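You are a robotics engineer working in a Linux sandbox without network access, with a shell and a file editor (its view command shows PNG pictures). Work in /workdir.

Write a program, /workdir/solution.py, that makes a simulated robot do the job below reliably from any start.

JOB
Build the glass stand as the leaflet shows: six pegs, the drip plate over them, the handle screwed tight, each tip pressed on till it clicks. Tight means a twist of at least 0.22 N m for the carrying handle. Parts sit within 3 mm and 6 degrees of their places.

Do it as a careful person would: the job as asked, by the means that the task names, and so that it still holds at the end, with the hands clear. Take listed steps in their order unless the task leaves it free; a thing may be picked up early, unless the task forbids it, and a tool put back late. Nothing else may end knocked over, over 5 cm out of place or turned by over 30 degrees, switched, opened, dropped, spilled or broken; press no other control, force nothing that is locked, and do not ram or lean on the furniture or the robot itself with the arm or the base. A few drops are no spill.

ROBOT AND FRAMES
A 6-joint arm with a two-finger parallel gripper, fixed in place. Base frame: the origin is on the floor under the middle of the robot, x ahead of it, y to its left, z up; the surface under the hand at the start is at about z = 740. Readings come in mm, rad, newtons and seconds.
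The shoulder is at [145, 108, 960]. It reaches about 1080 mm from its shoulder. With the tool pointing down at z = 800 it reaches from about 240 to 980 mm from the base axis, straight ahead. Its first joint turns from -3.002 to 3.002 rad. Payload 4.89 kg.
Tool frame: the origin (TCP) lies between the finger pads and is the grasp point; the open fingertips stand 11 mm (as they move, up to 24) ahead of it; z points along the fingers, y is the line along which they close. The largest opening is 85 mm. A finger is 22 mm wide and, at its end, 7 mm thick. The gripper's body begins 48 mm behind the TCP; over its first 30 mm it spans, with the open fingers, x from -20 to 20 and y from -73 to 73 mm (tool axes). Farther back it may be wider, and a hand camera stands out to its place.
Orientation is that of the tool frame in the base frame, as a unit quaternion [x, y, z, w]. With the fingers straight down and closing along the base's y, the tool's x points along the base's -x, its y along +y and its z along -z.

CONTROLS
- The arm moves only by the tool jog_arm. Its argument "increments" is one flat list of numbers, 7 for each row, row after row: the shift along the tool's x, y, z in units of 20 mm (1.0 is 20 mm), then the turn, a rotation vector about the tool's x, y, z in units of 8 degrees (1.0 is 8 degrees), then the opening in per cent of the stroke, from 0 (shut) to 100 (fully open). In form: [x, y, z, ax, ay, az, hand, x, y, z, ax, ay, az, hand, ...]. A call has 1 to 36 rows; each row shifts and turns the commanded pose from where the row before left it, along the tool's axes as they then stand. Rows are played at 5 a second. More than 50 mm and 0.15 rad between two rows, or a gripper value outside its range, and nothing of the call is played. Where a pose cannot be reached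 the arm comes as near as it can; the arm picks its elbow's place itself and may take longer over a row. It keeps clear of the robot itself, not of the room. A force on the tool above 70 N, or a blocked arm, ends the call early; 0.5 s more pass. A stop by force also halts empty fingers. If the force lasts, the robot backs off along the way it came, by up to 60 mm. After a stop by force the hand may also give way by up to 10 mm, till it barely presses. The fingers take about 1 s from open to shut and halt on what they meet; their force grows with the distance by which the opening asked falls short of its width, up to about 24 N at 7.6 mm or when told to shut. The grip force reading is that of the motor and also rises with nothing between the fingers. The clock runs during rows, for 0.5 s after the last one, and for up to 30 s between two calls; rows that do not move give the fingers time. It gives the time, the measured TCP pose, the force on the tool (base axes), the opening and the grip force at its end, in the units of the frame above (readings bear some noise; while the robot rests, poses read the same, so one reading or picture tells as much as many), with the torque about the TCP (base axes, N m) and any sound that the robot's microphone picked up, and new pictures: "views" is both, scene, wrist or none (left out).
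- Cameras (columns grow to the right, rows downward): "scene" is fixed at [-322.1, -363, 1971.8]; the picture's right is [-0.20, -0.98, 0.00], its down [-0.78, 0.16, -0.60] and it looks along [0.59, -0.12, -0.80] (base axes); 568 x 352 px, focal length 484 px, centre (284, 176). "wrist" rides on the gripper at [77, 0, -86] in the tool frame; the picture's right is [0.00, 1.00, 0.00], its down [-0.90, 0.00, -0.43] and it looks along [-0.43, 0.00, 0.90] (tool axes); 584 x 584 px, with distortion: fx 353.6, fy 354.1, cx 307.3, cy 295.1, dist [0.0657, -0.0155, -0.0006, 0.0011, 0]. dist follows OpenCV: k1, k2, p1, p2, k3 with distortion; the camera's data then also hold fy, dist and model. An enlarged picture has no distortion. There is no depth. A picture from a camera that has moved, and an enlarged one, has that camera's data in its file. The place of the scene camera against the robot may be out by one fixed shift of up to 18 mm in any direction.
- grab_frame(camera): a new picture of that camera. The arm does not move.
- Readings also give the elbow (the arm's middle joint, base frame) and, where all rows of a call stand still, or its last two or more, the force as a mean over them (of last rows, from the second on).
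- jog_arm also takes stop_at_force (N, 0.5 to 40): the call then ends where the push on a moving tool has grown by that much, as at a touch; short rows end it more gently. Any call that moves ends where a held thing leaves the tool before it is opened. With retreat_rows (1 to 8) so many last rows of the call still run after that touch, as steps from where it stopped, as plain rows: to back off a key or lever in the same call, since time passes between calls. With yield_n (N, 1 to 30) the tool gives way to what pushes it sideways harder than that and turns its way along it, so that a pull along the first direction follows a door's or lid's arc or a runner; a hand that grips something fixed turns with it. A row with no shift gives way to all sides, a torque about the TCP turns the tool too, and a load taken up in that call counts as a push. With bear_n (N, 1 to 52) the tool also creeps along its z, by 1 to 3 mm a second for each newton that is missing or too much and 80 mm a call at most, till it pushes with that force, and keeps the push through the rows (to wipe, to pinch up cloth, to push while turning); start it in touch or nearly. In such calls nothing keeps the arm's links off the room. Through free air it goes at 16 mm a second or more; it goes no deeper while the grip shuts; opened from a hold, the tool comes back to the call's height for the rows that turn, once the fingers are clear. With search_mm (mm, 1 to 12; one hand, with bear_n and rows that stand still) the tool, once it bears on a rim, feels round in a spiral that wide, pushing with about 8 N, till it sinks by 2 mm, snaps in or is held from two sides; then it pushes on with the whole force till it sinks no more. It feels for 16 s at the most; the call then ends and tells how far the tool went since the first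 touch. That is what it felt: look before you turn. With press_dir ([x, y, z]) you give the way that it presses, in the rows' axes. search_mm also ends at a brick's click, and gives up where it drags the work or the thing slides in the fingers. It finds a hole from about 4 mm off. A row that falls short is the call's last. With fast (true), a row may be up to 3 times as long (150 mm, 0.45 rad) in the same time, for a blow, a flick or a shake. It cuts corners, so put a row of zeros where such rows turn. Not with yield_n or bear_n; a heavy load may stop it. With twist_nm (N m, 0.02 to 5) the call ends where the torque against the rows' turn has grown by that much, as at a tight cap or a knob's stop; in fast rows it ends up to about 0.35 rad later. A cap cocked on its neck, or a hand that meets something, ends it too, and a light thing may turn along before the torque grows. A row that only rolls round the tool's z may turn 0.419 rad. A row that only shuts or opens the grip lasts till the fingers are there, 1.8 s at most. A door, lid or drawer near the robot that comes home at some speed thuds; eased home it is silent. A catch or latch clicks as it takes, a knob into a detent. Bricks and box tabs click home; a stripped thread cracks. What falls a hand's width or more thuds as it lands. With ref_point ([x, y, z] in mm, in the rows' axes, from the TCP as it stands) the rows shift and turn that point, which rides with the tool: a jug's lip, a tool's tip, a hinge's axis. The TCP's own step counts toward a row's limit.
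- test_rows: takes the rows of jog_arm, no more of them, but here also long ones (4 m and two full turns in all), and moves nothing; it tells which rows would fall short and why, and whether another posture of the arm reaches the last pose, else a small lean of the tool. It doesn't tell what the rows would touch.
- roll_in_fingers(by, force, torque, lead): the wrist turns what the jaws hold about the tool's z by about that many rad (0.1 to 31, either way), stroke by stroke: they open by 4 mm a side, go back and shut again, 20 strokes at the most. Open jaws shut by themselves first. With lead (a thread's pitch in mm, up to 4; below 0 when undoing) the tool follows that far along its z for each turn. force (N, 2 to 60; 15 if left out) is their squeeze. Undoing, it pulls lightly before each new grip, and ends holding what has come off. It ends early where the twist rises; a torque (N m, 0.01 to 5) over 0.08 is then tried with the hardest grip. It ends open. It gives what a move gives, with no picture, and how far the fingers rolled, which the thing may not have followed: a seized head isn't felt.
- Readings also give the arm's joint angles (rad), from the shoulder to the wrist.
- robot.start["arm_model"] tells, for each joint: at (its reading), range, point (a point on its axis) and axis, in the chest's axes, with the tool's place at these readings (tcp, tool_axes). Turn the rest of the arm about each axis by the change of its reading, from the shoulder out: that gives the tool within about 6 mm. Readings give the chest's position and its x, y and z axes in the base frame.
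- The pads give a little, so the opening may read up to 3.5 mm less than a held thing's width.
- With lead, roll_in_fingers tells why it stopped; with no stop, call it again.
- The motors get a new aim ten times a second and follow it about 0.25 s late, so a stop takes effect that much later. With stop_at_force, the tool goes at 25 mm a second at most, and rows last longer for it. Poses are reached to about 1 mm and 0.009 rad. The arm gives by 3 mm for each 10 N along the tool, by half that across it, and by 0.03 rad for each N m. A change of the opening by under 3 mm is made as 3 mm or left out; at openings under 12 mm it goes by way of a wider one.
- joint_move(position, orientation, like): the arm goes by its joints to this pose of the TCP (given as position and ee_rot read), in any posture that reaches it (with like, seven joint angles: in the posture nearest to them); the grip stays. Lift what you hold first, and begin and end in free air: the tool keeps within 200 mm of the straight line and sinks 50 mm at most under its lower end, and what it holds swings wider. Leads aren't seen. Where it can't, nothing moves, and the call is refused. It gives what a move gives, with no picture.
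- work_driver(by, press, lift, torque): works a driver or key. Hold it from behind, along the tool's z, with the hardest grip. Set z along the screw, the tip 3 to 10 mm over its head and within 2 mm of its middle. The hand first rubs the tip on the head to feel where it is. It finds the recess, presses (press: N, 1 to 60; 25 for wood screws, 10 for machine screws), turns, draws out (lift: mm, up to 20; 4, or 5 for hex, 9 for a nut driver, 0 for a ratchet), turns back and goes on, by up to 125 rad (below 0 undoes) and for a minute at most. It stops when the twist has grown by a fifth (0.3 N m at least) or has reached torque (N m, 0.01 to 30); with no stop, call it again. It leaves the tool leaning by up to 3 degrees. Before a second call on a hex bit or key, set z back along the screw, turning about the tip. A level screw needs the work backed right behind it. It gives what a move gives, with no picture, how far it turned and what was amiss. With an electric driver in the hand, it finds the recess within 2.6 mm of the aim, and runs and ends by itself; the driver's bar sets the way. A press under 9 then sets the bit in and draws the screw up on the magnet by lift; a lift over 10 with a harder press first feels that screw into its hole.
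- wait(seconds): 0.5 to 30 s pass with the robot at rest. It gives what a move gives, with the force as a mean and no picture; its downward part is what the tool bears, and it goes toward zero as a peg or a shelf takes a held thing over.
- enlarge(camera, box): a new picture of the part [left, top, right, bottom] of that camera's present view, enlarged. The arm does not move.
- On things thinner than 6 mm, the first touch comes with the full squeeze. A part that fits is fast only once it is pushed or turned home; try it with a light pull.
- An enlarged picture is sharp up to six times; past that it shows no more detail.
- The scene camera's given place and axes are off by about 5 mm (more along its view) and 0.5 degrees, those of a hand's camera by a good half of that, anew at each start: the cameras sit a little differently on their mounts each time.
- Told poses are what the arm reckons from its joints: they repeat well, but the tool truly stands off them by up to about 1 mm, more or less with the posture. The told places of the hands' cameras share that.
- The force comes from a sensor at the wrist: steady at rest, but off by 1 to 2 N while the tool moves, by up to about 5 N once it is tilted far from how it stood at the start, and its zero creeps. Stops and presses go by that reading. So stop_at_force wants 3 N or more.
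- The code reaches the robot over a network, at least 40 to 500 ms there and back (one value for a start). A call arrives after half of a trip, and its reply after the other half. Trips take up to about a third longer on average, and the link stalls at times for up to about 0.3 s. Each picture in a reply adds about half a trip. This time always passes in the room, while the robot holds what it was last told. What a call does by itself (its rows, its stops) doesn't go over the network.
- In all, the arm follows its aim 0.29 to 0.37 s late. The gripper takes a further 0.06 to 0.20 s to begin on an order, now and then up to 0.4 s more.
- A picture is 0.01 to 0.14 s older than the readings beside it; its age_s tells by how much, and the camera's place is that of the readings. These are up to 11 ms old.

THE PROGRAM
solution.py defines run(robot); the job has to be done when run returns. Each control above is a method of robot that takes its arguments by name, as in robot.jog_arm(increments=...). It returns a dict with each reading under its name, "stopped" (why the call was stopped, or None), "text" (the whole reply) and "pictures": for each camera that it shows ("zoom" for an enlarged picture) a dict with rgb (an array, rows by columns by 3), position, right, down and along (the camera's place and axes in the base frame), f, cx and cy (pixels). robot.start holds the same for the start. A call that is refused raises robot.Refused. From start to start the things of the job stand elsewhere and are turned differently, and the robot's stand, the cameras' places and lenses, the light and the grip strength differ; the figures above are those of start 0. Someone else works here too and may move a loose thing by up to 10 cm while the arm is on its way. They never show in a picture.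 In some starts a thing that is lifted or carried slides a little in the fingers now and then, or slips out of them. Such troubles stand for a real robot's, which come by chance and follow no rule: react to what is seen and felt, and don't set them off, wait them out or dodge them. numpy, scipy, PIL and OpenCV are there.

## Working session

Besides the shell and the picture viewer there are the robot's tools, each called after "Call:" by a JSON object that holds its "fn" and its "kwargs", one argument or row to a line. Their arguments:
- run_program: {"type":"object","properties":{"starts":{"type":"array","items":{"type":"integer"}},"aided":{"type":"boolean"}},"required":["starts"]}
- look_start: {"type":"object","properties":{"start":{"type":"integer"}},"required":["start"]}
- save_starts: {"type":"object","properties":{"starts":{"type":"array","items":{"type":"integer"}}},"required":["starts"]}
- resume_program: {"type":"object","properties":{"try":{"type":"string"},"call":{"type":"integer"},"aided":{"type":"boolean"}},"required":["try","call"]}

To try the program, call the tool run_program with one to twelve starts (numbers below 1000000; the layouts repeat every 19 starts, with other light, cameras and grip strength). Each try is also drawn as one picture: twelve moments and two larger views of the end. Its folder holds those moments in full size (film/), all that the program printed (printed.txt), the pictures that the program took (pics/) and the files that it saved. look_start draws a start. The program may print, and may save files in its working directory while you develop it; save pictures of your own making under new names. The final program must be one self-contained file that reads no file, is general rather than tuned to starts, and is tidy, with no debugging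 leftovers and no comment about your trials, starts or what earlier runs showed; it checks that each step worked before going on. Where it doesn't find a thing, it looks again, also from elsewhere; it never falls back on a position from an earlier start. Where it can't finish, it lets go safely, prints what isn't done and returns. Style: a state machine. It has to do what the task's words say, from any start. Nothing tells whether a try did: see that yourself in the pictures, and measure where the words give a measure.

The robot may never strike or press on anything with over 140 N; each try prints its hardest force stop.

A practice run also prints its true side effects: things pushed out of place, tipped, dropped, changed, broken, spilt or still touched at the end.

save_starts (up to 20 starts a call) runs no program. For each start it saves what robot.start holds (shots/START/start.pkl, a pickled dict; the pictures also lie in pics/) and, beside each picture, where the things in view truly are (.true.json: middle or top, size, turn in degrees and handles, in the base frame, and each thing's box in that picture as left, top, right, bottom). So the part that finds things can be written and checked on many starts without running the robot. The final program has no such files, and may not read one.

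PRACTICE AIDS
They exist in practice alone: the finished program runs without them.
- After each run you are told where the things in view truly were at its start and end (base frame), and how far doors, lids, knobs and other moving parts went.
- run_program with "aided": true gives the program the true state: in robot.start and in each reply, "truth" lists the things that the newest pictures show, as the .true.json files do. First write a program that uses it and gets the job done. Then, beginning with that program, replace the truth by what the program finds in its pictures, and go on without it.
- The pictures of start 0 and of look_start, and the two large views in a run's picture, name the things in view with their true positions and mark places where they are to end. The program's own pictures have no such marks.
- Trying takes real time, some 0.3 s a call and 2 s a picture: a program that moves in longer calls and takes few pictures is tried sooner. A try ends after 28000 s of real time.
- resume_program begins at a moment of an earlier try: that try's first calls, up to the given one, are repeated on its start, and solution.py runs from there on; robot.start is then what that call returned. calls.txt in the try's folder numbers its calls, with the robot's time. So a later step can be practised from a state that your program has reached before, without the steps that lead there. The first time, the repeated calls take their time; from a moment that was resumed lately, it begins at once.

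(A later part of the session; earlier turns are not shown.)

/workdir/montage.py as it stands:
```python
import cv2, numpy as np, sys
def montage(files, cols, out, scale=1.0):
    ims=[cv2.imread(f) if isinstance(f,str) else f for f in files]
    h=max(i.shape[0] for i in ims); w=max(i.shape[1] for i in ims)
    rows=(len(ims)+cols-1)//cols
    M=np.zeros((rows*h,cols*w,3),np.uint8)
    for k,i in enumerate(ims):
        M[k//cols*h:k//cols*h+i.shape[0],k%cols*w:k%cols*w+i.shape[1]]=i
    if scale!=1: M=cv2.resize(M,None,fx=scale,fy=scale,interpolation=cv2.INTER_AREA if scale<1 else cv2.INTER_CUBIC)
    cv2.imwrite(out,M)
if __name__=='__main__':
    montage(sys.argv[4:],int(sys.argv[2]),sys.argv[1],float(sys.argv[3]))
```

```bash
cd /workdir && ls && wc -l src/*.py && cat build.sh && cat mc.py && cat dev.py
```

```text
__pycache__
build.sh
dev.py
ed.py
exp.sh
fin.py
lay.py
lg.sh
lib0.py
lib1.py
m1.png
m2.png
mc.py
montage.py
mounts.pkl
old
pics
runs
shots
solution.py
src
start0
t1.py
t10.py
t2.py
t3.py
t30.py
t31.py
t32.py
t33.py
t34.py
t35.py
t36.py
t37.py
t38.py
t4.py
t40.py
t41.py
t42.py
t43.py
t44.py
t45.py
t46.py
t47.py
t5.py
t50.py
t51.py
t52.py
t53.py
t54.py
t55.py
t56.py
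t57.py
t58.py
t6.py
t7.py
t8.py
t9.py
v1.png
vis0.py
  137 src/a_head.py
  268 src/b_view.py
  205 src/c_hand.py
  236 src/e_survey.py
  347 src/f_plan.py
  480 src/g_job.py
   84 src/z_dev.py
 1757 total
#!/bin/bash
cd /workdir
if [ "$1" = final ]; then cat src/[a-y]_*.py > solution.py; else cat src/[a-z]_*.py > solution.py; fi
python3 -m py_compile solution.py && wc -l solution.py
# Monte Carlo: move a thing by up to 100 mm and see whether the planner has a way
from t55 import *
from multiprocessing import Pool
RUN={**{s%19:f'020_start{s}' for s in range(114,124)},**{s%19:f'023_start{s}' for s in list(range(124,133))+[141]}}
def setup(lay):
    f=f'/tmp/mc_{lay}.pkl'; d=RUN[lay]
    if not os.path.exists(f):
        G=groups(d); b=bench_at(d,G[0][-1]); vs=[rv(d,n) for n in G[0]]; grid=Grid(b.base.p,620,2.5); wood,inside=find_wood(vs,grid,b.table)
        pickle.dump(dict(table=b.table,base=(b.base.p,b.base.R),leaflet=b.leaflet,holder=b.holder,free=b.free_spots,loose=[(t.kind.name,t.pose.p,t.pose.R) for t in b.loose],x=grid.x,y=grid.y,inside=inside),open(f,'wb'))
    D=pickle.load(open(f,'rb')); b=Bench(); b.table=D['table']; b.base=Pose(*D['base']); b.leaflet=D['leaflet']; b.holder=D['holder']; b.free_spots=D['free']
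    K={k.name:k for k in STEPS}; b.loose=[Thing(K[n],Pose(p,R)) for n,p,R in D['loose']]
    return b,linkage(d),lambda p: D['inside'].ravel()[np.argmin((D['x']-p[0])**2+(D['y']-p[1])**2)]
def go(P,start,stances,hover,width,load):
    for s in stances[:12]:
        if P.route(start,s.raised(hover),width,load): return s
def take(P,b,thing,start,depth=0):
    ways=P.ways_to_take(thing,start.yaw)
    if not ways: return 'NOROOM'
    s=go(P,start,[w[1] for w in ways],ways[0][0].hover,ways[0][0].opening,np.zeros((0,4)))
    if s is None: return 'NOWAY'
    grip=next(g for g,x in ways if x is s); hold=s.pose.inverse()@thing.pose; k=thing.kind
    if k is not PLATE:
        ax=unit(hold.axis*[1,0,1]); hold=Pose(hold.at(grip.height)*[1,0,1]-ax*grip.height,np.column_stack([np.cross([0,1,0],ax),[0,1,0],ax]))
    if abs(upright_tilt(hold))<STEPS[k].tilt: return 'ok'
    if depth>2: return 'LOOP'
    b.loose.remove(thing); opts=P.places_to_leave(thing,hold,0)
    if not opts: return 'NOSPOT'
    R=P.rank([(placing(hold,f,y),dr) for f,y,dr in opts],grip.opening,s.yaw,45)
    t=go(P,s,R,45,grip.opening,moved(k.balls,hold))
    if t is None: return f'NOPLACE{len(opts)}/{len(R)}'
    left=t.pose@hold; new=Thing(k,Pose.upright(left.p,left.yaw) if left.lean<.5 else Pose.along(left.p,left.axis)); b.loose.append(new)
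    return ('s' if new.upright else 'l')+take(P,b,new,t,depth+1)
def one(a):
    lay,kn,seed=a; rng=np.random.default_rng(seed*100+lay); b,L,inside=setup(lay); order=list(STEPS); lying=kn=='lyingtip'; k={x.name:x for x in STEPS}['tip' if lying else kn]
    for x in order[:order.index(k)]: b.fitted[x]=set(b.vacant(x)); b.loose=[t for t in b.loose if t.kind is not x]
    T=[t for t in b.loose if t.kind is k]; rng.shuffle(T)
    if k is TIP:
        n=rng.integers(0,6); b.fitted[TIP]=set(range(n))
        for t in T[1:n+1]: b.loose.remove(t)
    t=T[0]; p0=t.pose
    for _ in range(200):
        sh=heading(rng.uniform(0,7))*(rng.uniform(50,100) if seed else 0); t.pose=Pose(p0.p+sh,p0.R)
        if lying: t.pose=Pose.along(t.pose.p+UP*12.5,heading(rng.uniform(0,7)))
        if not seed or inside(t.middle)>min(k.radius,60)+10 and ball_gap(t.balls,b.obstacles(t))>8: break
    P=Planner(L,b); start=Stance(at_height(b.base.p,b.table+360),bearing(b.base.p)+1.57); pos=t.middle.copy()
    near=ball_gap(t.balls,b.obstacles(t))
    return lay,kn,seed,take(P,b,t,start),pos.round(),round(np.hypot(*pos[:2])),round(apart(pos,b.base.p)),round(near)
if __name__=='__main__':
    import collections
    kn=sys.argv[1]; J=[(l,kn,s) for l in range(19) for s in range(int(sys.argv[2]))]
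    with Pool(2) as p: O=p.map(one,J,chunksize=int(sys.argv[2]))
    print(kn,collections.Counter(re.sub(r'[\d/]','',o[3]) for o in O))
    for o in O:
        if not o[3].endswith('ok'): print(*o)
import sys,glob,pickle,json,math,os,time
import numpy as np, cv2
from montage import montage
np.set_printoptions(suppress=True,precision=2,linewidth=200)
for f in sorted(glob.glob('/workdir/src/[a-y]_*.py')): exec(compile(open(f).read(),f,'exec'))
RUNS=sorted(glob.glob('/workdir/runs/01[01]_start*'))
def raw(d,n): return pickle.load(open(f'{d}/{n}.pkl','rb'))
def lv(d,n,mount=None,w=85):
    r=raw(d,n); tool=Pose(r['p'],r['R'])
    hid=[tool.apply(b) for b in hand_cover(w)] if 'hand_cover' in globals() and 'dist' in r['pic'] else []
    v=View(r['pic'],mount,hid); v.rgb=r['pic']['rgb']; v.tool=tool; v.truth=r['truth']; return v
def th(v,name): return [t for t in v.truth if t['name']==name]
def draw(v,pose,pieces,size=300,pad=12,free=False):
    pts=np.vstack([s for _,_,s,_ in outline(v,pose,pieces)]); lo=pts.min(0)-pad; hi=pts.max(0)+pad; c=(lo+hi)/2; h=(hi-lo).max()/2; k=size/(2*h)
    M=np.array([[k,0,size/2-k*c[0]],[0,k,size/2-k*c[1]]])
    src=v.rgb[...,::-1].copy()
    if free: src[v.free==0,2]=160
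    im=cv2.warpAffine(src,M,(size,size),flags=cv2.INTER_CUBIC)
    for p in pts: cv2.circle(im,tuple(np.rint((p-c)*k+size/2).astype(int)),1,(0,0,255),-1)
    return im
def resid(v,pose,pieces,span=2):
    out=[]
    for piece,local,spots,normals in outline(v,pose,pieces):
        o,s,seen=find_edges(v,piece,spots,normals,span); k=seen&(s>0.03)
        depth=np.linalg.norm(pose.apply(local)-v.camera.p,axis=1)
        out.append((o*depth/v.focal[0])[k])
    return out
def scene(d):
    st=pickle.load(open(f'{d}/start.pkl','rb')); v=View(st['pictures']['scene']); v.rgb=st['pictures']['scene']['rgb']; v.truth=st.get('truth'); return v
def show(m,lo=0,hi=1):
    im=np.clip((np.nan_to_num(m.astype(float),nan=lo)-lo)/(hi-lo)*255,0,255).astype(np.uint8); im=cv2.cvtColor(im,cv2.COLOR_GRAY2BGR); im[np.isnan(m.astype(float))]=(90,0,0); return im[::-1].copy()
from PIL import Image
def recs(d): return pickle.load(open(f'/workdir/runs/{d}/rec.pkl','rb'))
def picfile(d,n):
    fs=sorted((f for f in glob.glob(f'/workdir/runs/{d}/pics/*.png') if not os.path.basename(f).startswith('000')),key=lambda f:int(os.path.basename(f).split('_')[0]))
    ns=[r['n'] for r in recs(d)]; return fs[len(fs)-len(ns)+ns.index(n)]
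def rv(d,n,mount=None):
    r=next(r for r in recs(d) if r['n']==n); pic=dict(r['pic']); pic['rgb']=np.array(Image.open(picfile(d,n)).convert('RGB'))
    tool=Pose(r['p'],r['R']); v=View(pic,r['mount'] if mount is None else mount,[tool.apply(b) for b in hand_cover(r['w'])]) if r['cam']=='wrist' else View(pic)
    v.rgb=pic['rgb']; v.tool=tool; v.truth=r['truth']; v.rec=r; return v
def linkage(d):
    st=pickle.load(open(f"/workdir/shots/{int(d.split('start')[1])%19}/start.pkl",'rb'))
    class R: start=st
    return Arm(R).linkage
def bench_at(d,n):
    """bench as of the last survey before call n"""
    import re
    txt=open(f'/workdir/runs/{d}/log.txt').read(); m=re.search(r'table ([\d.]+) base \[(.*?)\]',txt)
    b=Bench(); b.table=float(m.group(1)); p=np.array(m.group(2).split(),float)
    cal=[rv(d,r['n']) for r in recs(d) if r['state']=='calibrate']
    b.base=find_wheel(cal[:1],Grid(p,200,3),b.table,BASE); b.base.p=p
    groups=[];prev=None
    for r in recs(d):
        if r['n']>n: break
        if r['state']=='survey':
            if prev!='survey' or len(groups[-1])>=4 and r['n']-groups[-1][-1]>4: groups.append([])
            groups[-1].append(r['n'])
        prev=r['state']
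    for g in (groups[:1]+groups[1:][-1:]):
        vs=[rv(d,k) for k in g]; b.inspect(vs); b.chart(vs, len(vs) > 4)
    b.views=vs
    return b
```

```bash
cd /workdir && cat src/a_head.py src/b_view.py src/c_hand.py
```

```text
"""Builds the glass stand: six pegs, the drip plate, the handle, six tips.

Lengths are in mm, angles in rad, and places in the robot's base frame.
"""
import contextlib
import copy
import itertools
import math
from dataclasses import dataclass, replace
from enum import Enum

import cv2
import numpy as np
from scipy import ndimage
from scipy.optimize import least_squares
from scipy.spatial.distance import cdist
from scipy.spatial.transform import Rotation

UP = np.array([0.0, 0.0, 1.0])
SIXTH = math.pi / 3
NOMINAL_TABLE = 740.0

# The kit.
BASE_RADIUS, BASE_HEIGHT, HOLE_CIRCLE, STUD_HEIGHT = 110.0, 22.0, 90.0, 62.0
PEG_LENGTH, PEG_FOOT, PEG_SPIGOT, PEG_COLLAR, PEG_RADIUS = 137.0, 5.0, 17.0, 21.0, 5.0
PEG_TOP, HOLDER_PITCH = PEG_FOOT + PEG_LENGTH, 50.0
PLATE_RADIUS, PLATE_FLOOR, PLATE_HEIGHT, PLATE_SEAT, HUB_RADIUS = 108.0, 4.0, 24.0, 26.0, 18.0
HANDLE_LENGTH, KNOB_MIDDLE, KNOB_RADIUS, SHAFT_RADIUS = 151.0, 138.0, 18.0, 7.0
HANDLE_SEAT, THREAD_LENGTH = PLATE_SEAT + PLATE_HEIGHT, 5.0
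TIP_RADIUS, TIP_HEIGHT, TIP_SEAT = 12.5, 21.0, 127.5
LEAFLET_WIDTH, LEAFLET_DEPTH, LEAFLET_HEIGHT = 420.0, 193.0, 265.0


class Trouble(Exception):
    """A step did not go as it should."""


class NoWay(Trouble):
    """The arm has no clear way to where it should go, and has not moved."""


# ---------------------------------------------------------------- geometry

def heading(angle):
    return np.array([math.cos(angle), math.sin(angle), 0.0])


def bearing(vector):
    return math.atan2(vector[1], vector[0])


def wrap(angle, period=2 * math.pi):
    return (angle + period / 2) % period - period / 2


def at_height(point, z):
    return np.array([point[0], point[1], z], float)


def apart(a, b):
    """The horizontal distance between two places."""
    return math.hypot(a[0] - b[0], a[1] - b[1])


def unit(vector):
    return np.asarray(vector, float) / np.linalg.norm(vector)


def turn(vector):
    return Rotation.from_rotvec(np.array(vector, float)).as_matrix()


def turn_of(matrix):
    return Rotation.from_matrix(matrix).as_rotvec()


@dataclass
class Pose:
    """A frame: its origin p and its axes, the columns of R."""
    p: np.ndarray
    R: np.ndarray

    @staticmethod
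    def upright(point, yaw=0.0):
        return Pose(np.array(point, float), turn(UP * yaw))

    @staticmethod
    def along(point, axis):
        """A frame whose z is the given axis and whose y is level."""
        z = unit(axis)
        y = np.cross(UP, z)
        y = unit(y) if np.linalg.norm(y) > 1e-6 else np.array([0.0, 1.0, 0.0])
        return Pose(np.array(point, float), np.column_stack([np.cross(y, z), y, z]))

    @property
    def axis(self):
        return self.R[:, 2]

    @property
    def yaw(self):
        return bearing(self.R[:, 0])

    @property
    def lean(self):
        return math.acos(np.clip(self.R[2, 2], -1, 1))

    def at(self, height):
        return self.p + self.axis * height

    def apply(self, points):
        return np.asarray(points, float) @ self.R.T + self.p

    def inverse(self):
        return Pose(-self.p @ self.R, self.R.T)

    def __matmul__(self, other):
        return Pose(self.apply(other.p), self.R @ other.R)

    def nudged(self, change, pivot=(0, 0, 0)):
        """Shifted by change[:3] and turned about a pivot by change[3:], in its own axes."""
        spin = turn(change[3:])
        return self @ Pose(change[:3] + pivot - spin @ pivot, spin)


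def ring(radius, height, centre=(0, 0), count=36):
    angles = np.linspace(0, 2 * math.pi, count, endpoint=False)
    return np.column_stack([centre[0] + radius * np.cos(angles),
                            centre[1] + radius * np.sin(angles), np.full(count, float(height))])


def lathe(*profile, count=36):
    """The points of a round body from its (radius, height) profile."""
    return np.vstack([ring(radius, height, count=count) for radius, height in profile])


HOLES = ring(HOLE_CIRCLE, 0, count=6)
CORNERS = np.array(list(itertools.product((-1.0, 1.0), repeat=3)))


# ---------------------------------------------------------------- pictures

class View:
    """A picture with its camera, and maps of what its pixels look like."""

    def __init__(self, picture, mount=None, hidden=()):
        axes = np.array([picture["right"], picture["down"], picture["along"]], float).T
        u, _, vt = np.linalg.svd(axes)
        self.told = Pose(np.array(picture["position"], float), u @ vt)
        self.remount(np.zeros(6) if mount is None else mount)
        self.focal = np.array([picture["f"], picture.get("fy", picture["f"])], float)
        self.centre = np.array([picture["cx"], picture["cy"]], float) - 0.5
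        self.dist = np.array(picture.get("dist", np.zeros(5)), float)

        rgb = cv2.GaussianBlur(np.asarray(picture["rgb"], np.float32), (0, 0), 0.7) + 6
        red, green, blue = np.moveaxis(rgb, 2, 0)
        self.free = np.ones(red.shape, np.uint8)
        for body in hidden:
            self.hide(body)
        warm, cool, light = np.log(red / blue), np.log(green / red), rgb.mean(2)
        wood = (warm > 0.4) & (cool > -0.55) & (light > 45) & (self.free > 0)
        if wood.sum() < 2000:
            wood = (warm >= np.percentile(warm, 99))
        light = light / np.median(light[wood])
        pale = np.median(warm[wood]) - warm
        cool = cool - np.median(cool[wood])
        foreign = np.clip((pale - 0.22) / 0.25, 0, 1)
        teal = np.clip((cool - 0.62) / 0.3, 0, 1)
        self.maps = {
            "light": light,
            "pale": pale * np.minimum(light, 1),
            "green": (green - red) / np.median(red[wood] - green[wood] + 8),
            "foreign": foreign,
            "teal": teal,
            "dark": foreign * (1 - teal) * np.clip((1.0 - light) / 0.2, 0, 1),
            "black": foreign * (1 - teal) * np.clip((0.8 - light) / 0.15, 0, 1),
            "white": foreign * np.clip((light - 1.15) / 0.2, 0, 1),
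            "grey": foreign * (1 - teal),
        }

    def copy(self):
        """The same view with a mask of its own."""
        twin = copy.copy(self)
        twin.free = self.free.copy()
        return twin

    def remount(self, mount):
        self.mount = mount
        self.camera = self.told.nudged(mount)

    def hide(self, body):
        """Marks the pixels that a convex body covers as unusable."""
        local = self.camera.inverse().apply(body)
        local[:, 2] = np.maximum(local[:, 2], 5)
        pixels = local[:, :2] / local[:, 2:] * self.focal + self.centre
        cv2.fillConvexPoly(self.free, cv2.convexHull(np.rint(pixels).astype(np.int32)), 0)

    def hide_part(self, kind, pose):
        for piece in kind.shape:
            if piece.solid:
                self.hide(pose.apply((piece.points[:, None] + 2 * CORNERS).reshape(-1, 3)))

    def project(self, points):
        local = (np.asarray(points, float) - self.camera.p) @ self.camera.R
        depth = np.maximum(local[..., 2], 1e-3)
        x, y = local[..., 0] / depth, local[..., 1] / depth
        k1, k2, p1, p2, k3 = self.dist
        r2 = np.minimum(x * x + y * y, 2.0)
        gain = 1 + r2 * (k1 + r2 * (k2 + r2 * k3))
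        return np.stack([x * gain + 2 * p1 * x * y + p2 * (r2 + 2 * x * x),
                         y * gain + p1 * (r2 + 2 * y * y) + 2 * p2 * x * y], -1) * self.focal + self.centre

    def read(self, name, pixels):
        """A map's values at these pixels, and which of them can be seen."""
        where = [np.clip(pixels[..., 1], -9, 9999), np.clip(pixels[..., 0], -9, 9999)]
        return (ndimage.map_coordinates(self.maps[name], where, order=1, mode="nearest"),
                ndimage.map_coordinates(self.free, where, order=0, mode="constant") > 0)

    def sample(self, name, points):
        return self.read(name, self.project(points))


def share(views, name, points, otherwise=math.nan):
    """The mean of a map over those of the points that are seen, unless few of them are."""
    values, seen = (np.concatenate(part) for part in zip(*(view.sample(name, points) for view in views)))
    return float(values[seen].mean()) if seen.sum() >= 0.3 * len(points) else otherwise


@dataclass
class Piece:
    """A convex piece of a part, or a mark on it, and the maps that show its outline.

    sense says whether they fall (+1), rise (-1) or merely change (0) on the way out.
    """
    points: np.ndarray
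    feature: str
    sense: int
    count: int = 32
    solid: bool = True


def mark(points, feature, sense, count):
    return Piece(points, feature, sense, count, solid=False)


def outline(view, pose, pieces):
    """For each piece, points on its visible outline: in the part's frame, in the picture, and their normals."""
    hulls = []
    for piece in pieces:
        pixels = view.project(pose.apply(piece.points)).astype(np.float32)
        order = cv2.convexHull(pixels, returnPoints=False).ravel()
        if len(order) >= 3:
            hulls.append((piece, pixels[order], piece.points[order]))
    for piece, pixels, points in hulls:
        sides = np.roll(pixels, -1, 0) - pixels
        lengths = np.linalg.norm(sides, axis=1) + 1e-9
        ends = np.cumsum(lengths)
        stops = (np.arange(piece.count) + 0.5) * ends[-1] / piece.count
        side = np.searchsorted(ends, stops)
        part = (1 - (ends[side] - stops) / lengths[side])[:, None]
        local = points[side] * (1 - part) + np.roll(points, -1, 0)[side] * part
        normals = sides[side, ::-1] * [1, -1] / lengths[side, None]
        spots = view.project(pose.apply(local))
        bare = np.ones(piece.count, bool)
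        for other, cover, _ in hulls:
            if other is not piece and other.solid and piece.solid:
                bare &= [cv2.pointPolygonTest(cover, tuple(spot), True) < -1.5 for spot in spots]
        yield piece, local[bare], spots[bare], normals[bare]


def find_edges(view, piece, spots, normals, span):
    """Along each normal: the offset of the best edge within span pixels, its strength, and whether it is seen."""
    offsets = np.arange(-span - 1.5, span + 1.51, 0.5)
    pixels = spots[:, None] + offsets[None, :, None] * normals[:, None]
    slope = 0
    for name in piece.feature.split("+"):
        values, seen = view.read(name, pixels)
        fall = (values[:, :-4] - values[:, 4:]) / 2
        slope = slope + (fall * piece.sense if piece.sense else np.abs(fall))
    offsets = offsets[2:-2]
    best = 1 + np.argmax((slope * np.exp(-0.5 * (offsets / (1.2 * span)) ** 2))[:, 1:-1], axis=1)
    before, peak, after = (slope[np.arange(len(best)), best + k] for k in (-1, 0, 1))
    shift = 0.25 * (before - after) / np.minimum(before - 2 * peak + after, -1e-6)
    return offsets[best] + np.clip(shift, -0.5, 0.5), peak, seen.all(axis=1)


def fit_part(views, pieces, guess, doubt, pivot=0.0, spans=(8, 5, 3, 2), mount_doubt=(0,) * 6):
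    """Lays a part's outline on the edges in the views.

    doubt says how far the guess may be off along and about each of its own axes; it turns about the
    point at height pivot. With mount_doubt the camera's seat on the hand is fitted too and left in the views.
    Returns the pose and the share of the outline in view that lies on edges.
    """
    doubt = np.array([*doubt, *mount_doubt], float)
    loose = doubt > 0

    def posed(x):
        change = np.zeros(12)
        change[loose] = x * doubt[loose]
        if loose[6:].any():
            for view in views:
                view.remount(change[6:])
        return guess.nudged(change[:6], UP * pivot)

    def misses(x, edges):
        pose = posed(x)
        return np.concatenate([((view.project(pose.apply(local)) - marks) * normals).sum(1)
                               for view, local, marks, normals, _ in edges])

    x = np.zeros(loose.sum())
    for span in spans:
        edges = []
        for view in views:
            found = []
            for piece, local, spots, normals in outline(view, posed(x), pieces):
                offset, strength, seen = find_edges(view, piece, spots, normals, span)
                found.append([a[seen] for a in (local, spots + offset[:, None] * normals, normals, strength)])
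            if found:
                edges.append((view, *(np.concatenate(column) for column in zip(*found))))
        if sum(len(edge[1]) for edge in edges) < 12:
            return guess, 0.0
        weight = np.clip(np.concatenate([edge[4] for edge in edges]) / 0.06, 0, 1)
        scale = max(0.6, span / 4)

        def cost(x):
            miss = misses(x, edges) / scale
            return np.concatenate([weight * miss / (1 + miss ** 2) ** 0.4, x])

        x = least_squares(cost, x, max_nfev=15).x
    return posed(x), float(np.mean((np.abs(misses(x, edges)) < 1.2) & (weight > 0.4)))


BASE_SHAPE = [Piece(lathe((BASE_RADIUS - 0.3, 0), (BASE_RADIUS - 0.3, BASE_HEIGHT - 1), count=120), "pale", 1, 100),
              mark(ring(16.1, PLATE_SEAT), "light", 1, 40)] + [
    mark(ring(5.6, BASE_HEIGHT - 2, hole), "light", -1, 16) for hole in HOLES]
PLATE_SHAPE = [Piece(lathe((PLATE_RADIUS - 1, 0), (PLATE_RADIUS, 8), count=120), "pale+light", 1, 60),
               mark(ring(4.3, PLATE_HEIGHT), "light", -1, 20)] + [
    mark(ring(5.9, PLATE_FLOOR, hole), "light", -1, 20) for hole in HOLES]
PEG_SHAPE = [Piece(lathe((8.9, PEG_SPIGOT), (8.9, PEG_COLLAR)), "pale+light", 0, 36),
             Piece(lathe((4.9, PEG_COLLAR), (4.9, PEG_LENGTH - 8), (2.8, PEG_LENGTH)), "pale+light", 0, 36),
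             mark(ring(2.9, PEG_LENGTH), "pale+light", 1, 24)]
HANDLE_SHAPE = [Piece(lathe((16, 1.5), (16, 4), (SHAFT_RADIUS, 14)), "pale+light", 0, 32),
                Piece(lathe((5.8, 20), (5.8, 128)), "pale+light", 0, 40),
                Piece(lathe((15.5, 128), (KNOB_RADIUS, 130.5), (KNOB_RADIUS, 148.5), (15.5, HANDLE_LENGTH)),
                      "pale+light", 0, 48)]
TIP_SHAPE = [Piece(lathe((10.5, 0), (12.45, 2), (12.45, 13.4), (11.85, 16.5), (10, 19.1), (7.4, 21), (4.3, 21.5)),
                   "green+light", 0, 48)]


def rod_balls(radius, low, high):
    """Balls (x, y, z, radius) that fill an upright rod."""
    heights = np.linspace(low + radius, high - radius, max(1, round((high - low) / radius / 1.5)))
    return np.array([(0, 0, z, radius) for z in heights], float)


def disc_balls(radius, low, high):
    """Balls that fill a level disc."""
    size = (high - low) / 2
    pitch = max(1.3 * size, 9)
    circles = np.linspace(0, radius - size, 1 + math.ceil((radius - size) / pitch))
    middles = np.vstack([ring(r, low + size, count=1 + int(2 * math.pi * r / pitch)) for r in circles])
    return np.column_stack([middles, np.full(len(middles), size)])


def moved(balls, pose):
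    return np.column_stack([pose.apply(balls[:, :3]), balls[:, 3]])


@dataclass(eq=False)
class Kind:
    """A kind of part. Its frame has z along its axis and the origin at its foot."""
    name: str
    length: float
    radius: float
    shape: list
    least_fit: float
    balls: np.ndarray


BASE = Kind("base", BASE_HEIGHT, BASE_RADIUS, BASE_SHAPE, 0.5,
            np.vstack([disc_balls(BASE_RADIUS, 0, BASE_HEIGHT), rod_balls(4, BASE_HEIGHT, STUD_HEIGHT)]))
PEG = Kind("peg", PEG_LENGTH, 9, PEG_SHAPE, 0.52,
           np.vstack([rod_balls(PEG_RADIUS, 0, PEG_LENGTH), disc_balls(9, PEG_SPIGOT - 1, PEG_COLLAR + 1)]))
PLATE = Kind("drip plate", PLATE_HEIGHT, PLATE_RADIUS, PLATE_SHAPE, 0.5,
             np.vstack([disc_balls(PLATE_RADIUS, 0, 8), disc_balls(HUB_RADIUS, 8, PLATE_HEIGHT)]))
HANDLE = Kind("handle", HANDLE_LENGTH, 17, HANDLE_SHAPE, 0.45,
              np.vstack([disc_balls(16, 0, 8), rod_balls(SHAFT_RADIUS, 4, 130), disc_balls(19, 127, HANDLE_LENGTH)]))
TIP = Kind("tip", TIP_HEIGHT, TIP_RADIUS, TIP_SHAPE, 0.5, disc_balls(TIP_RADIUS, 0, TIP_HEIGHT))


@dataclass(eq=False)
class Thing:
    kind: Kind
    pose: Pose

    @property
    def balls(self):
        return moved(self.kind.balls, self.pose)

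    @property
    def middle(self):
        return self.pose.at(self.kind.length / 2)

    @property
    def upright(self):
        return self.pose.lean < 0.5


# ---------------------------------------------------------------- the hand and the arm

STROKE, LINK_RADIUS, REACH = 85.0, 52.0, 1120.0


def fingertip(width):
    """How far the fingertips stand ahead of the TCP at this opening."""
    return math.sqrt(57.5 ** 2 - (width / 2 - 5.5) ** 2) - 33


def box(x, y, z):
    """The middle and the half size of a box, from its three ranges."""
    low, high = np.sort(np.array([x, y, z], float), axis=1).T
    return np.array([(low + high) / 2, (high - low) / 2])


def hand_boxes(width):
    """The hand in the tool frame: the pads first, the body and the camera last."""
    tip, half = fingertip(width), width / 2
    finger = [(11, half + 8, tip - 20, tip), (12, half + 13, tip - 38, tip - 20), (14, half + 24, tip - 46, tip - 38),
              (20, min(half + 32, 73), tip - 60, tip - 46), (20, 62 + width / 7.5, -95, tip - 60)]
    return np.array([box((-x, x), (side * half, side * outer), (back, front))
                     for x, outer, back, front in finger for side in (1, -1)]
                    + [box((-20, 20), (-43, 43), (-78, -55)), box((-38, 38), (-43, 43), (-152, -76)),
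                       box((-61, -38), (-25, 25), (-136, -80)), box((36, 102), (-22, 22), (-137, -71))])


def hand_cover(width):
    """The bodies that hide part of the wrist picture, in the tool frame."""
    return [middle + CORNERS * (half + [1, 0, 1]) for middle, half in hand_boxes(width)[:-3]]


@dataclass(eq=False)
class Stance:
    """A pose of the tool: fingers down, tilted about the jaws' line, banked sideways, and turned by yaw.

    The hand's camera looks towards yaw. Yaw is not wrapped, so it also tells how far the wrist is wound.
    """
    p: np.ndarray
    yaw: float
    tilt: float = 0.0
    bank: float = 0.0

    @property
    def angles(self):
        return np.array([self.yaw, self.tilt, self.bank])

    @property
    def pose(self):
        (cy, ct, cb), (sy, st, sb) = np.cos(self.angles), np.sin(self.angles)
        leaning = np.array([[-ct, 0, -st], [-sb * st, cb, sb * ct], [cb * st, sb, -cb * ct]])
        return Pose(self.p, np.array([[cy, -sy, 0], [sy, cy, 0], [0, 0, 1]]) @ leaning)

    def shifted(self, by):
        return replace(self, p=self.p + by)

    def raised(self, by):
        return self.shifted(UP * by)

    def at_height(self, z):
        return self.raised(z - self.p[2])

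    def line_to(self, goal, length, angle, eased=False):
        """The stances on the way to the goal, at most a length and an angle apart."""
        shift, swing = goal.p - self.p, goal.angles - self.angles
        count = max(np.linalg.norm(shift) / length, np.linalg.norm(swing) / angle)
        parts = np.linspace(0, 1, 1 + max(1, math.ceil(count * (1.5 if eased else 1))))[1:]
        if eased:
            parts = parts * parts * (3 - 2 * parts)
        return [Stance(self.p + shift * part, *(self.angles + swing * part)) for part in parts]


class Linkage:
    """The arm's joints and links, to tell what it reaches and where its wrist then is."""

    def __init__(self, start, stance):
        model = start["arm_model"]
        chest = Pose(np.array(start["chest position"], float), np.array(start["chest axes"], float).T)
        used = np.linalg.norm(model["axis"], axis=1) > 0.5
        self.rest, self.limits = np.array(model["at"])[used], np.array(model["range"])[used]
        self.points = chest.apply(np.array(model["point"])[used])
        self.axes = np.array([unit(chest.R @ axis) for axis in np.array(model["axis"])[used]])
        self.tool = chest @ Pose(np.array(model["tcp"], float), np.array(model["tool_axes"], float).T)
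        self.stance = stance

    def forward(self, angles):
        spin, shift = np.tile(np.eye(3), (len(angles), 1, 1)), np.zeros((len(angles), 3))
        points, axes = [], []
        for point, axis, change in zip(self.points, self.axes, (angles - self.rest).T):
            points.append(spin @ point + shift)
            axes.append(spin @ axis)
            spin = spin @ turn(np.outer(change, axis))
            shift = points[-1] - spin @ point
        return np.stack(points, 1), np.stack(axes, 1), spin @ self.tool.p + shift, spin @ self.tool.R

    def solve(self, stances):
        """Which of the stances are in easy reach, and for each the balls that fill the forearm and the wrist."""
        places, frames = np.array([s.p for s in stances]), np.array([s.pose.R for s in stances])
        swing = np.array([wrap(bearing(s.p) - bearing(self.stance.p)) for s in stances])
        angles = np.tile(self.rest, (len(stances), 1))
        angles[:, 0] += swing
        angles[:, 5] += swing - np.array([s.yaw - self.stance.yaw for s in stances])
        for _ in range(14):
            points, axes, tcp, tool = self.forward(angles)
            miss = np.hstack([(places - tcp) / 300, turn_of(frames @ tool.transpose(0, 2, 1))])
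            rates = np.concatenate([np.cross(axes, tcp[:, None] - points) / 300, axes], 2)
            step = np.linalg.solve(rates @ rates.transpose(0, 2, 1) + 1e-3 * np.eye(6), rates @ miss[..., None])[..., 0]
            angles += step / np.maximum(1, np.abs(step).max(1, keepdims=True) / 0.35)
        free = (angles > self.limits[:, 0] + 0.1) & (angles < self.limits[:, 1] - 0.1)
        bent = np.abs(np.sin(angles[:, 4])) > 0.65
        wrist = points[:, 5] + axes[:, 5] * ((points[:, 4] - points[:, 5]) * axes[:, 5]).sum(1, keepdims=True)
        chain = [points[:, 2], points[:, 3], points[:, 4], wrist, points[:, 5] - 35 * tool[:, :, 2]]
        middles = np.hstack([np.linspace(a, b, count, axis=1) for a, b, count in zip(chain, chain[1:], (12, 4, 4, 3))])
        balls = np.dstack([middles, np.full(middles.shape[:2], LINK_RADIUS)])
        return free.all(1) & bent & (np.abs(miss).max(1) < 0.005), balls


class Arm:
    """The robot's controls, in stances."""

    def __init__(self, robot):
        self.robot = robot
        self.mount = np.zeros(6)
        self.clicks = 0
        self.take(robot.start)
        self.opening = min(self.width, STROKE)
        self.resume()
        self.linkage = Linkage(robot.start, self.stance)

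    def take(self, reply):
        self.reply = reply
        self.tool = Pose(np.array(reply["position"], float), Rotation.from_quat(reply["ee_rot"]).as_matrix())
        self.width = reply["grip_width"]
        self.twist = reply["wrist_torque"][2]
        self.clicks += any(line.startswith("heard") and ("snap" in line or "click" in line)
                           for line in reply["text"].splitlines())

    def resume(self):
        """Goes on from where the tool is, wherever it was sent."""
        frame, joints = self.tool.R, self.reply["joint angles"]
        wound = joints[0] - joints[-1]
        self.aim = self.tool
        self.stance = Stance(self.tool.p, wound + wrap(math.atan2(-frame[0, 1], frame[1, 1]) - wound),
                             math.atan2(frame[2, 0], -frame[2, 2]), math.asin(frame[2, 1]))

    def increments(self, stances):
        rows, last = [], self.aim
        for stance in stances:
            step, last = last.inverse() @ stance.pose, stance.pose
            rows += [*step.p / 20, *turn_of(step.R) / math.radians(8), 100 * self.opening / STROKE]
        return [float(number) for number in rows]

    def play(self, stances, **options):
        """Plays a row for each stance. Returns why that was stopped, if it was."""
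        for first in range(0, len(stances), 36):
            batch = stances[first:first + 36]
            self.take(self.robot.jog_arm(increments=self.increments(batch), **options))
            self.stance, self.aim = batch[-1], batch[-1].pose
            if self.reply["stopped"]:
                self.resume()
                return self.reply["stopped"]
        return None

    def can_follow(self, goals):
        stances = [s for a, b in zip([self.stance] + goals, goals) for s in a.line_to(b, 160, 0.6)]
        return "would fall short" not in self.robot.test_rows(increments=self.increments(stances[:36]))["text"][:20]

    def move(self, *goals, pace=1.0):
        """Goes through free air, coming to rest at each goal."""
        stances = [stance for start, goal in zip((self.stance, *goals), goals)
                   for stance in start.line_to(goal, 44 * pace, 0.135, eased=True) + [goal]]
        stopped = self.play(stances)
        lag = self.aim.inverse() @ self.tool
        if stopped or np.linalg.norm(lag.p) > 8 or np.linalg.norm(turn_of(lag.R)) > 0.04:
            self.resume()
            raise Trouble(f"the arm did not get where it was sent ({stopped or 'out of reach'})")
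        self.aim = self.aim.nudged(0.3 * np.concatenate([lag.p, turn_of(lag.R)]))

    def settle(self, goal, point):
        """Goes to a stance, and corrects it till a point of the tool's frame is right above where it should be."""
        self.move(goal, pace=0.6)
        for _ in range(2):
            miss = at_height(goal.pose.apply(point) - self.tool.apply(point), 0)
            if np.linalg.norm(miss) > 0.45:
                self.play([self.stance.shifted(miss)] * 2)

    def feel(self, z, force=5, step=4):
        """Lowers the TCP to this height, or till it meets something. Returns whether it did."""
        return bool(self.play(self.stance.line_to(self.stance.at_height(z), step, 1), stop_at_force=force))

    def bear(self, force, rows=4, **options):
        """Pushes straight down."""
        self.play([self.stance] * rows, bear_n=force, press_dir=[float(x) for x in -UP @ self.aim.R], **options)

    def set_opening(self, opening):
        self.opening = opening
        self.play([self.stance] * 2)

    def look(self, camera="wrist"):
        picture = self.robot.grab_frame(camera=camera)["pictures"][camera]
        if camera == "scene":
            return View(picture)
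        return View(picture, self.mount, [self.tool.apply(body) for body in hand_cover(self.width)])
```

```bash
cd /workdir && cat src/e_survey.py
```

```text
# ---------------------------------------------------------------- the table from above

class Grid:
    """A square of the table seen from straight above, put together from several views."""

    def __init__(self, centre, half, cell):
        steps = np.arange(-half, half + 1, cell, dtype=float)
        self.cell = cell
        self.x, self.y = np.meshgrid(centre[0] + steps, centre[1] + steps)

    def cut(self, views, name, z):
        """What each view shows of a map in the level plane at z: the values, and where they are seen."""
        points = np.dstack([self.x, self.y, np.full(self.x.shape, float(z))])
        values, seen = (np.array(part) for part in zip(*(view.sample(name, points) for view in views)))
        return values * seen, seen

    def distance(self, point):
        return np.hypot(self.x - point[0], self.y - point[1])

    def places(self, mask):
        return np.column_stack([self.x[mask], self.y[mask]])

    def disc(self, outer, inner=-1):
        steps = np.arange(-int(outer / self.cell), int(outer / self.cell) + 1) * self.cell
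        radius = np.hypot(*np.meshgrid(steps, steps))
        return ((radius <= outer) & (radius > inner)).astype(np.uint8)

    def mean(self, cut, outer, inner=-1, least=0.6):
        """A cut's mean over a disc or a ring round each cell; nan where too little of that is seen."""
        kernel = self.disc(outer, inner) / self.disc(outer, inner).sum()
        total, count = (cv2.filter2D(layer.sum(0, dtype=np.float32), -1, kernel, borderType=cv2.BORDER_CONSTANT)
                        for layer in cut)
        return np.where(count > least, total / np.maximum(count, least), np.nan)

    def peaks(self, score, least, spacing, most):
        """The best cells of a score that lie apart, as (x, y)."""
        score, found = np.nan_to_num(score, nan=-9.0), []
        while len(found) < most and score.max() > least:
            best = np.unravel_index(score.argmax(), score.shape)
            found.append(np.array([self.x[best], self.y[best]]))
            score[self.distance(found[-1]) < spacing] = -9
        return found


def disc_spots(views, grid, look, radius, z):
    """Places where a disc of this look lies on bare wood."""
    inside = grid.mean(grid.cut(views, look, z), radius - 3)
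    around = grid.mean(grid.cut(views, "foreign", z), radius + 25, radius + 3, least=0.4)
    return grid.peaks(inside - around, 0.3, radius, 3)


def find_wheel(views, grid, table, kind, mount_doubt=(0,) * 6):
    """The pose of the base or of the drip plate, with its x towards a hole, or None."""
    look, face = ("dark", BASE_HEIGHT - 2) if kind is BASE else ("white", PLATE_FLOOR)
    holes = np.vstack([ring(3, face, hole, 6) for hole in HOLES])
    for spot in disc_spots(views, grid, look, kind.radius, table + face):
        rim, _ = fit_part(views, kind.shape[:1], Pose.upright(at_height(spot, table)), (8, 8, 0, 0, 0, 0),
                          spans=(12, 8, 5), mount_doubt=mount_doubt)
        guess = min((Pose.upright(rim.p, yaw) for yaw in np.linspace(0, SIXTH, 30, endpoint=False)),
                    key=lambda pose: share(views, "light", pose.apply(holes), otherwise=9))
        pose, quality = fit_part(views, kind.shape, guess, (4, 4, 0, 0, 0, 0.05), mount_doubt=mount_doubt)
        if quality > 0.5:
            return pose
    return None


def find_wood(views, grid, table):
    """The cells where bare wood is seen, and how far each cell lies inside the table's edge."""
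    foreign, seen = grid.cut(views, "foreign", table)
    wood = cv2.morphologyEx((seen & (foreign < 0.3)).any(0).astype(np.uint8), cv2.MORPH_OPEN, grid.disc(8))
    labels, count = ndimage.label(wood)
    if not count:
        raise Trouble("the table is not in view")
    wood = labels == 1 + np.argmax(np.bincount(labels.ravel())[1:])
    top = cv2.fillConvexPoly(np.zeros(wood.shape, np.uint8), cv2.convexHull(np.argwhere(wood)[:, ::-1].copy()), 1)
    return wood, ndimage.distance_transform_edt(np.pad(top, 1))[1:-1, 1:-1] * grid.cell


def find_leaflet(views, grid, table, unknown, base):
    """The leaflet's corners (front foot, ridge and back foot, for either side) among the unknown cells, or None."""
    white = grid.mean(grid.cut(views, "white", table), 6) > 0.3
    labels, count = ndimage.label(cv2.morphologyEx(unknown.astype(np.uint8), cv2.MORPH_OPEN, grid.disc(25)))
    sizes = ndimage.sum(white, labels, 1 + np.arange(count)) * grid.cell ** 2
    if not count or sizes.max() < 4000:
        return None
    cells = grid.places(labels == 1 + sizes.argmax())

    def front(angle):
        depth = cells @ heading(angle)[:2]
        return cells[depth < depth.min() + 12]

    angle = max(bearing(cells.mean(0) - base[:2]) + np.linspace(-0.9, 0.9, 120), key=lambda a: len(front(a)))
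    back, side = heading(angle), heading(angle + math.pi / 2)
    depth, across = (front(angle) @ back[:2]).min(), front(angle) @ side[:2]
    half = max(np.ptp(across) + 24, LEAFLET_WIDTH) / 2
    middle = (across.min() + across.max()) / 2
    profile = [(0, 0), (LEAFLET_DEPTH - 8, LEAFLET_HEIGHT), (LEAFLET_DEPTH, 0)]
    return np.array([[back * (depth + behind) + side * end + UP * (table + height) for behind, height in profile]
                     for end in (middle - half, middle + half)])


def leaflet_balls(corners):
    sides = [np.vstack([np.linspace(foot, ridge, 20), np.linspace(ridge, heel, 10), np.linspace(heel, foot, 8)])
             for foot, ridge, heel in corners]
    middles = np.linspace(*sides, 24).reshape(-1, 3)
    return np.column_stack([middles, np.full(len(middles), 5.0)])


def holder_balls(places, table):
    """The block that the pegs are delivered in, from the places where they stood."""
    middle, size, angle = cv2.minAreaRect(np.array([place[:2] for place in places], np.float32))
    xs, ys = (np.linspace(-1, 1, 2 + int(side / 12 + 3)) * (side / 2 + 18) for side in size)
    balls = np.array([(x, y, BASE_HEIGHT / 2, BASE_HEIGHT / 2) for x in xs for y in ys])
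    return moved(balls, Pose.upright(at_height(middle, table), math.radians(angle)))


def fit_resting(views, kind, guess, spans=(8, 5, 3, 2)):
    """Fits a part that stands or lies at the guess's height. It takes several views to tell a rod's slope."""
    if guess.lean < 0.5:
        doubt = (4, 4, 0, 0, 0, 0.05 * (kind is PLATE))
    elif kind is TIP:
        doubt = (0, 5, 5, 0.3, 0, 0)
    else:
        doubt = (3, 5, 8, 0.1, 0.06, 0) if len(views) > 1 else (0, 5, 8, 0.1, 0, 0)
    return fit_part(views, kind.shape, guess, doubt, kind.length / 2, spans)


def fit_tip(views, place, table, spans):
    """Fits a tip at about this place: standing or, if that is clearly better, on its side."""
    pose, quality = fit_resting(views, TIP, Pose.upright(at_height(place, table)), spans)
    if not 0.3 < quality < 0.9:
        return pose, quality
    guesses = [Pose.along(at_height(pose.p, table + TIP_RADIUS) - axis * TIP_HEIGHT / 2, axis)
               for axis in ring(1, 0, count=10)]
    lying = max((fit_resting(views, TIP, guess, spans[-3:]) for guess in guesses), key=lambda fit: fit[1])
    return lying if lying[1] > quality + 0.1 else (pose, quality)


def best_fits(kind, fits):
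    """The things that these fits show, the surest first, each of them once."""
    found = []
    for pose, quality in sorted(fits, key=lambda fit: -fit[1]):
        thing = Thing(kind, pose)
        if quality > kind.least_fit and all(apart(thing.middle, other.middle) > 18 for other in found):
            found.append(thing)
    return found


def blob(views, grid, look, z, radius, gap):
    """How well each cell shows a small disc of this look at height z."""
    return grid.mean(grid.cut(views, look, z), radius) - grid.mean(grid.cut(views, look, z), gap + 8, gap)


def find_standing_pegs(views, grid, table, allowed):
    """The pegs that stand in their holder, on top of it or on the table."""
    guesses = []
    for foot in (table + PEG_FOOT, table + BASE_HEIGHT):
        collars = np.clip(blob(views, grid, "grey", foot + PEG_COLLAR, 8, 14), 0, 1)
        tops = ndimage.maximum_filter(np.nan_to_num(blob(views, grid, "grey", foot + PEG_LENGTH, 3, 7)), 3)
        spots = grid.peaks(np.sqrt(collars * np.clip(tops, 0, 1)) * allowed, 0.3, 20, 10)
        guesses += [Pose.upright(at_height(spot, foot)) for spot in spots]
    return best_fits(PEG, [fit_resting(views, PEG, guess, (5, 3, 2)) for guess in guesses])


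def rod_guesses(grid, shine, length, z, allowed):
    """Poses in which a rod may lie level with its axis at height z, from a map of what shines at that height."""
    layers = [np.nan_to_num(shine, nan=unseen).astype(np.float32) for unseen in (0.2, 0.5, 0.5)]
    steps = np.arange(-int(70 / grid.cell), int(70 / grid.cell) + 1) * grid.cell
    x, y = np.meshgrid(steps, steps)
    angles, scores = np.linspace(0, math.pi, 40, endpoint=False), []
    for angle in angles:
        along, across = x * math.cos(angle) + y * math.sin(angle), y * math.cos(angle) - x * math.sin(angle)
        strips = [((np.abs(along) < half) & (np.abs(across - offset) < 3.5)).astype(np.float32)
                  for half, offset in ((length / 2 - 2, 0), (35, -14), (35, 14))]
        rod, left, right = (cv2.filter2D(layer, -1, strip / strip.sum()) for layer, strip in zip(layers, strips))
        scores.append(rod - np.maximum(left, right))
    guesses = []
    for spot in grid.peaks(np.max(scores, axis=0) * allowed, 0.25, 45, 6):
        axis = heading(angles[np.argmax(np.array(scores)[:, grid.distance(spot) < 0.1])])
        guesses.append(Pose.along(at_height(spot, z) - axis * length / 2, axis))
    return guesses


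def fit_lying_peg(views, guess):
    """Fits a lying peg in the view that best shows its collar, by which its foot is told from its top."""
    heights, fits = np.arange(-40.0, PEG_LENGTH + 40), []
    for view in views:
        rod, _ = fit_part([view], PEG.shape[1:2], guess, (0, 4, 0, 0.06, 0, 0), PEG_LENGTH / 2)
        left, middle, right = (np.multiply(*view.sample("grey", rod.apply([(0, y, z) for z in heights])))
                               for y in (-6.8, 0, 6.8))
        ears = np.minimum(left, right)
        score = (ears - np.maximum(np.roll(ears, 6), np.roll(ears, -6))) * ndimage.uniform_filter1d(middle, 25)
        collar = heights[score.argmax()]
        axis = at_height(rod.axis, 0) * np.sign(PEG_LENGTH / 2 - collar + 0.1) - 0.035 * UP
        fits.append((Pose.along(rod.at(collar) - axis * (PEG_SPIGOT + PEG_COLLAR) / 2, axis), score.max()))
    return max(fits, key=lambda fit: fit[1])


def find_lying_pegs(views, grid, table, allowed):
    z = table + PEG_RADIUS + 3
    values, seen = grid.cut(views, "grey", z)
    shine = np.where(seen, ndimage.maximum_filter(values, (1, 3, 3)), 1).min(0)
    guesses = rod_guesses(grid, np.where(seen.sum(0) > 1, shine, np.nan), PEG_LENGTH, z, allowed)
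    return best_fits(PEG, [fit_lying_peg(views, guess) for guess in guesses])


def has_knob(views, pose):
    return share(views, "dark", pose.apply(lathe((6, KNOB_MIDDLE - 4), (6, KNOB_MIDDLE + 4), count=6))) > 0.6


def shaft_score(views, pose):
    """How much a lying handle's shaft stands out from what is on either side of it, next to the knob."""
    def strip(*offsets):
        return share(views, "grey", pose.apply([(0, y, z) for y in offsets for z in range(60, 118, 5)]), otherwise=0)

    return strip(-4, 0, 4) - max(strip(-14), strip(14))


def find_handles(views, grid, table, allowed):
    """Looks for the black knob, on top of a standing handle or on the table with the shaft going off from it."""
    def knobs(z):
        return [at_height(spot, z) for spot in grid.peaks(blob(views, grid, "black", z, 12, 25) * allowed, 0.3, 30, 4)]

    guesses = [Pose.upright(at_height(knob, table)) for knob in knobs(table + KNOB_MIDDLE)]
    guesses += [max((Pose.along(knob - axis * KNOB_MIDDLE, axis) for axis in ring(1, 0, count=120)),
                    key=lambda pose: shaft_score(views, pose)) for knob in knobs(table + KNOB_RADIUS)]
    fits = [fit_resting(views, HANDLE, guess, spans) for guess in guesses for spans in ((5, 4, 3, 2), (12, 8, 5, 3, 2))]
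    return best_fits(HANDLE, [(pose, quality) for pose, quality in fits
                              if has_knob(views, pose) and (pose.lean < 0.5 or shaft_score(views, pose) > 0.4)])


def find_tips(views, grid, table, allowed):
    spots = grid.peaks(grid.mean(grid.cut(views, "teal", table + TIP_HEIGHT / 2), 8) * allowed, 0.5, 22, 9)
    return best_fits(TIP, [fit_tip(views, spot, table, (5, 3, 2)) for spot in spots])
```

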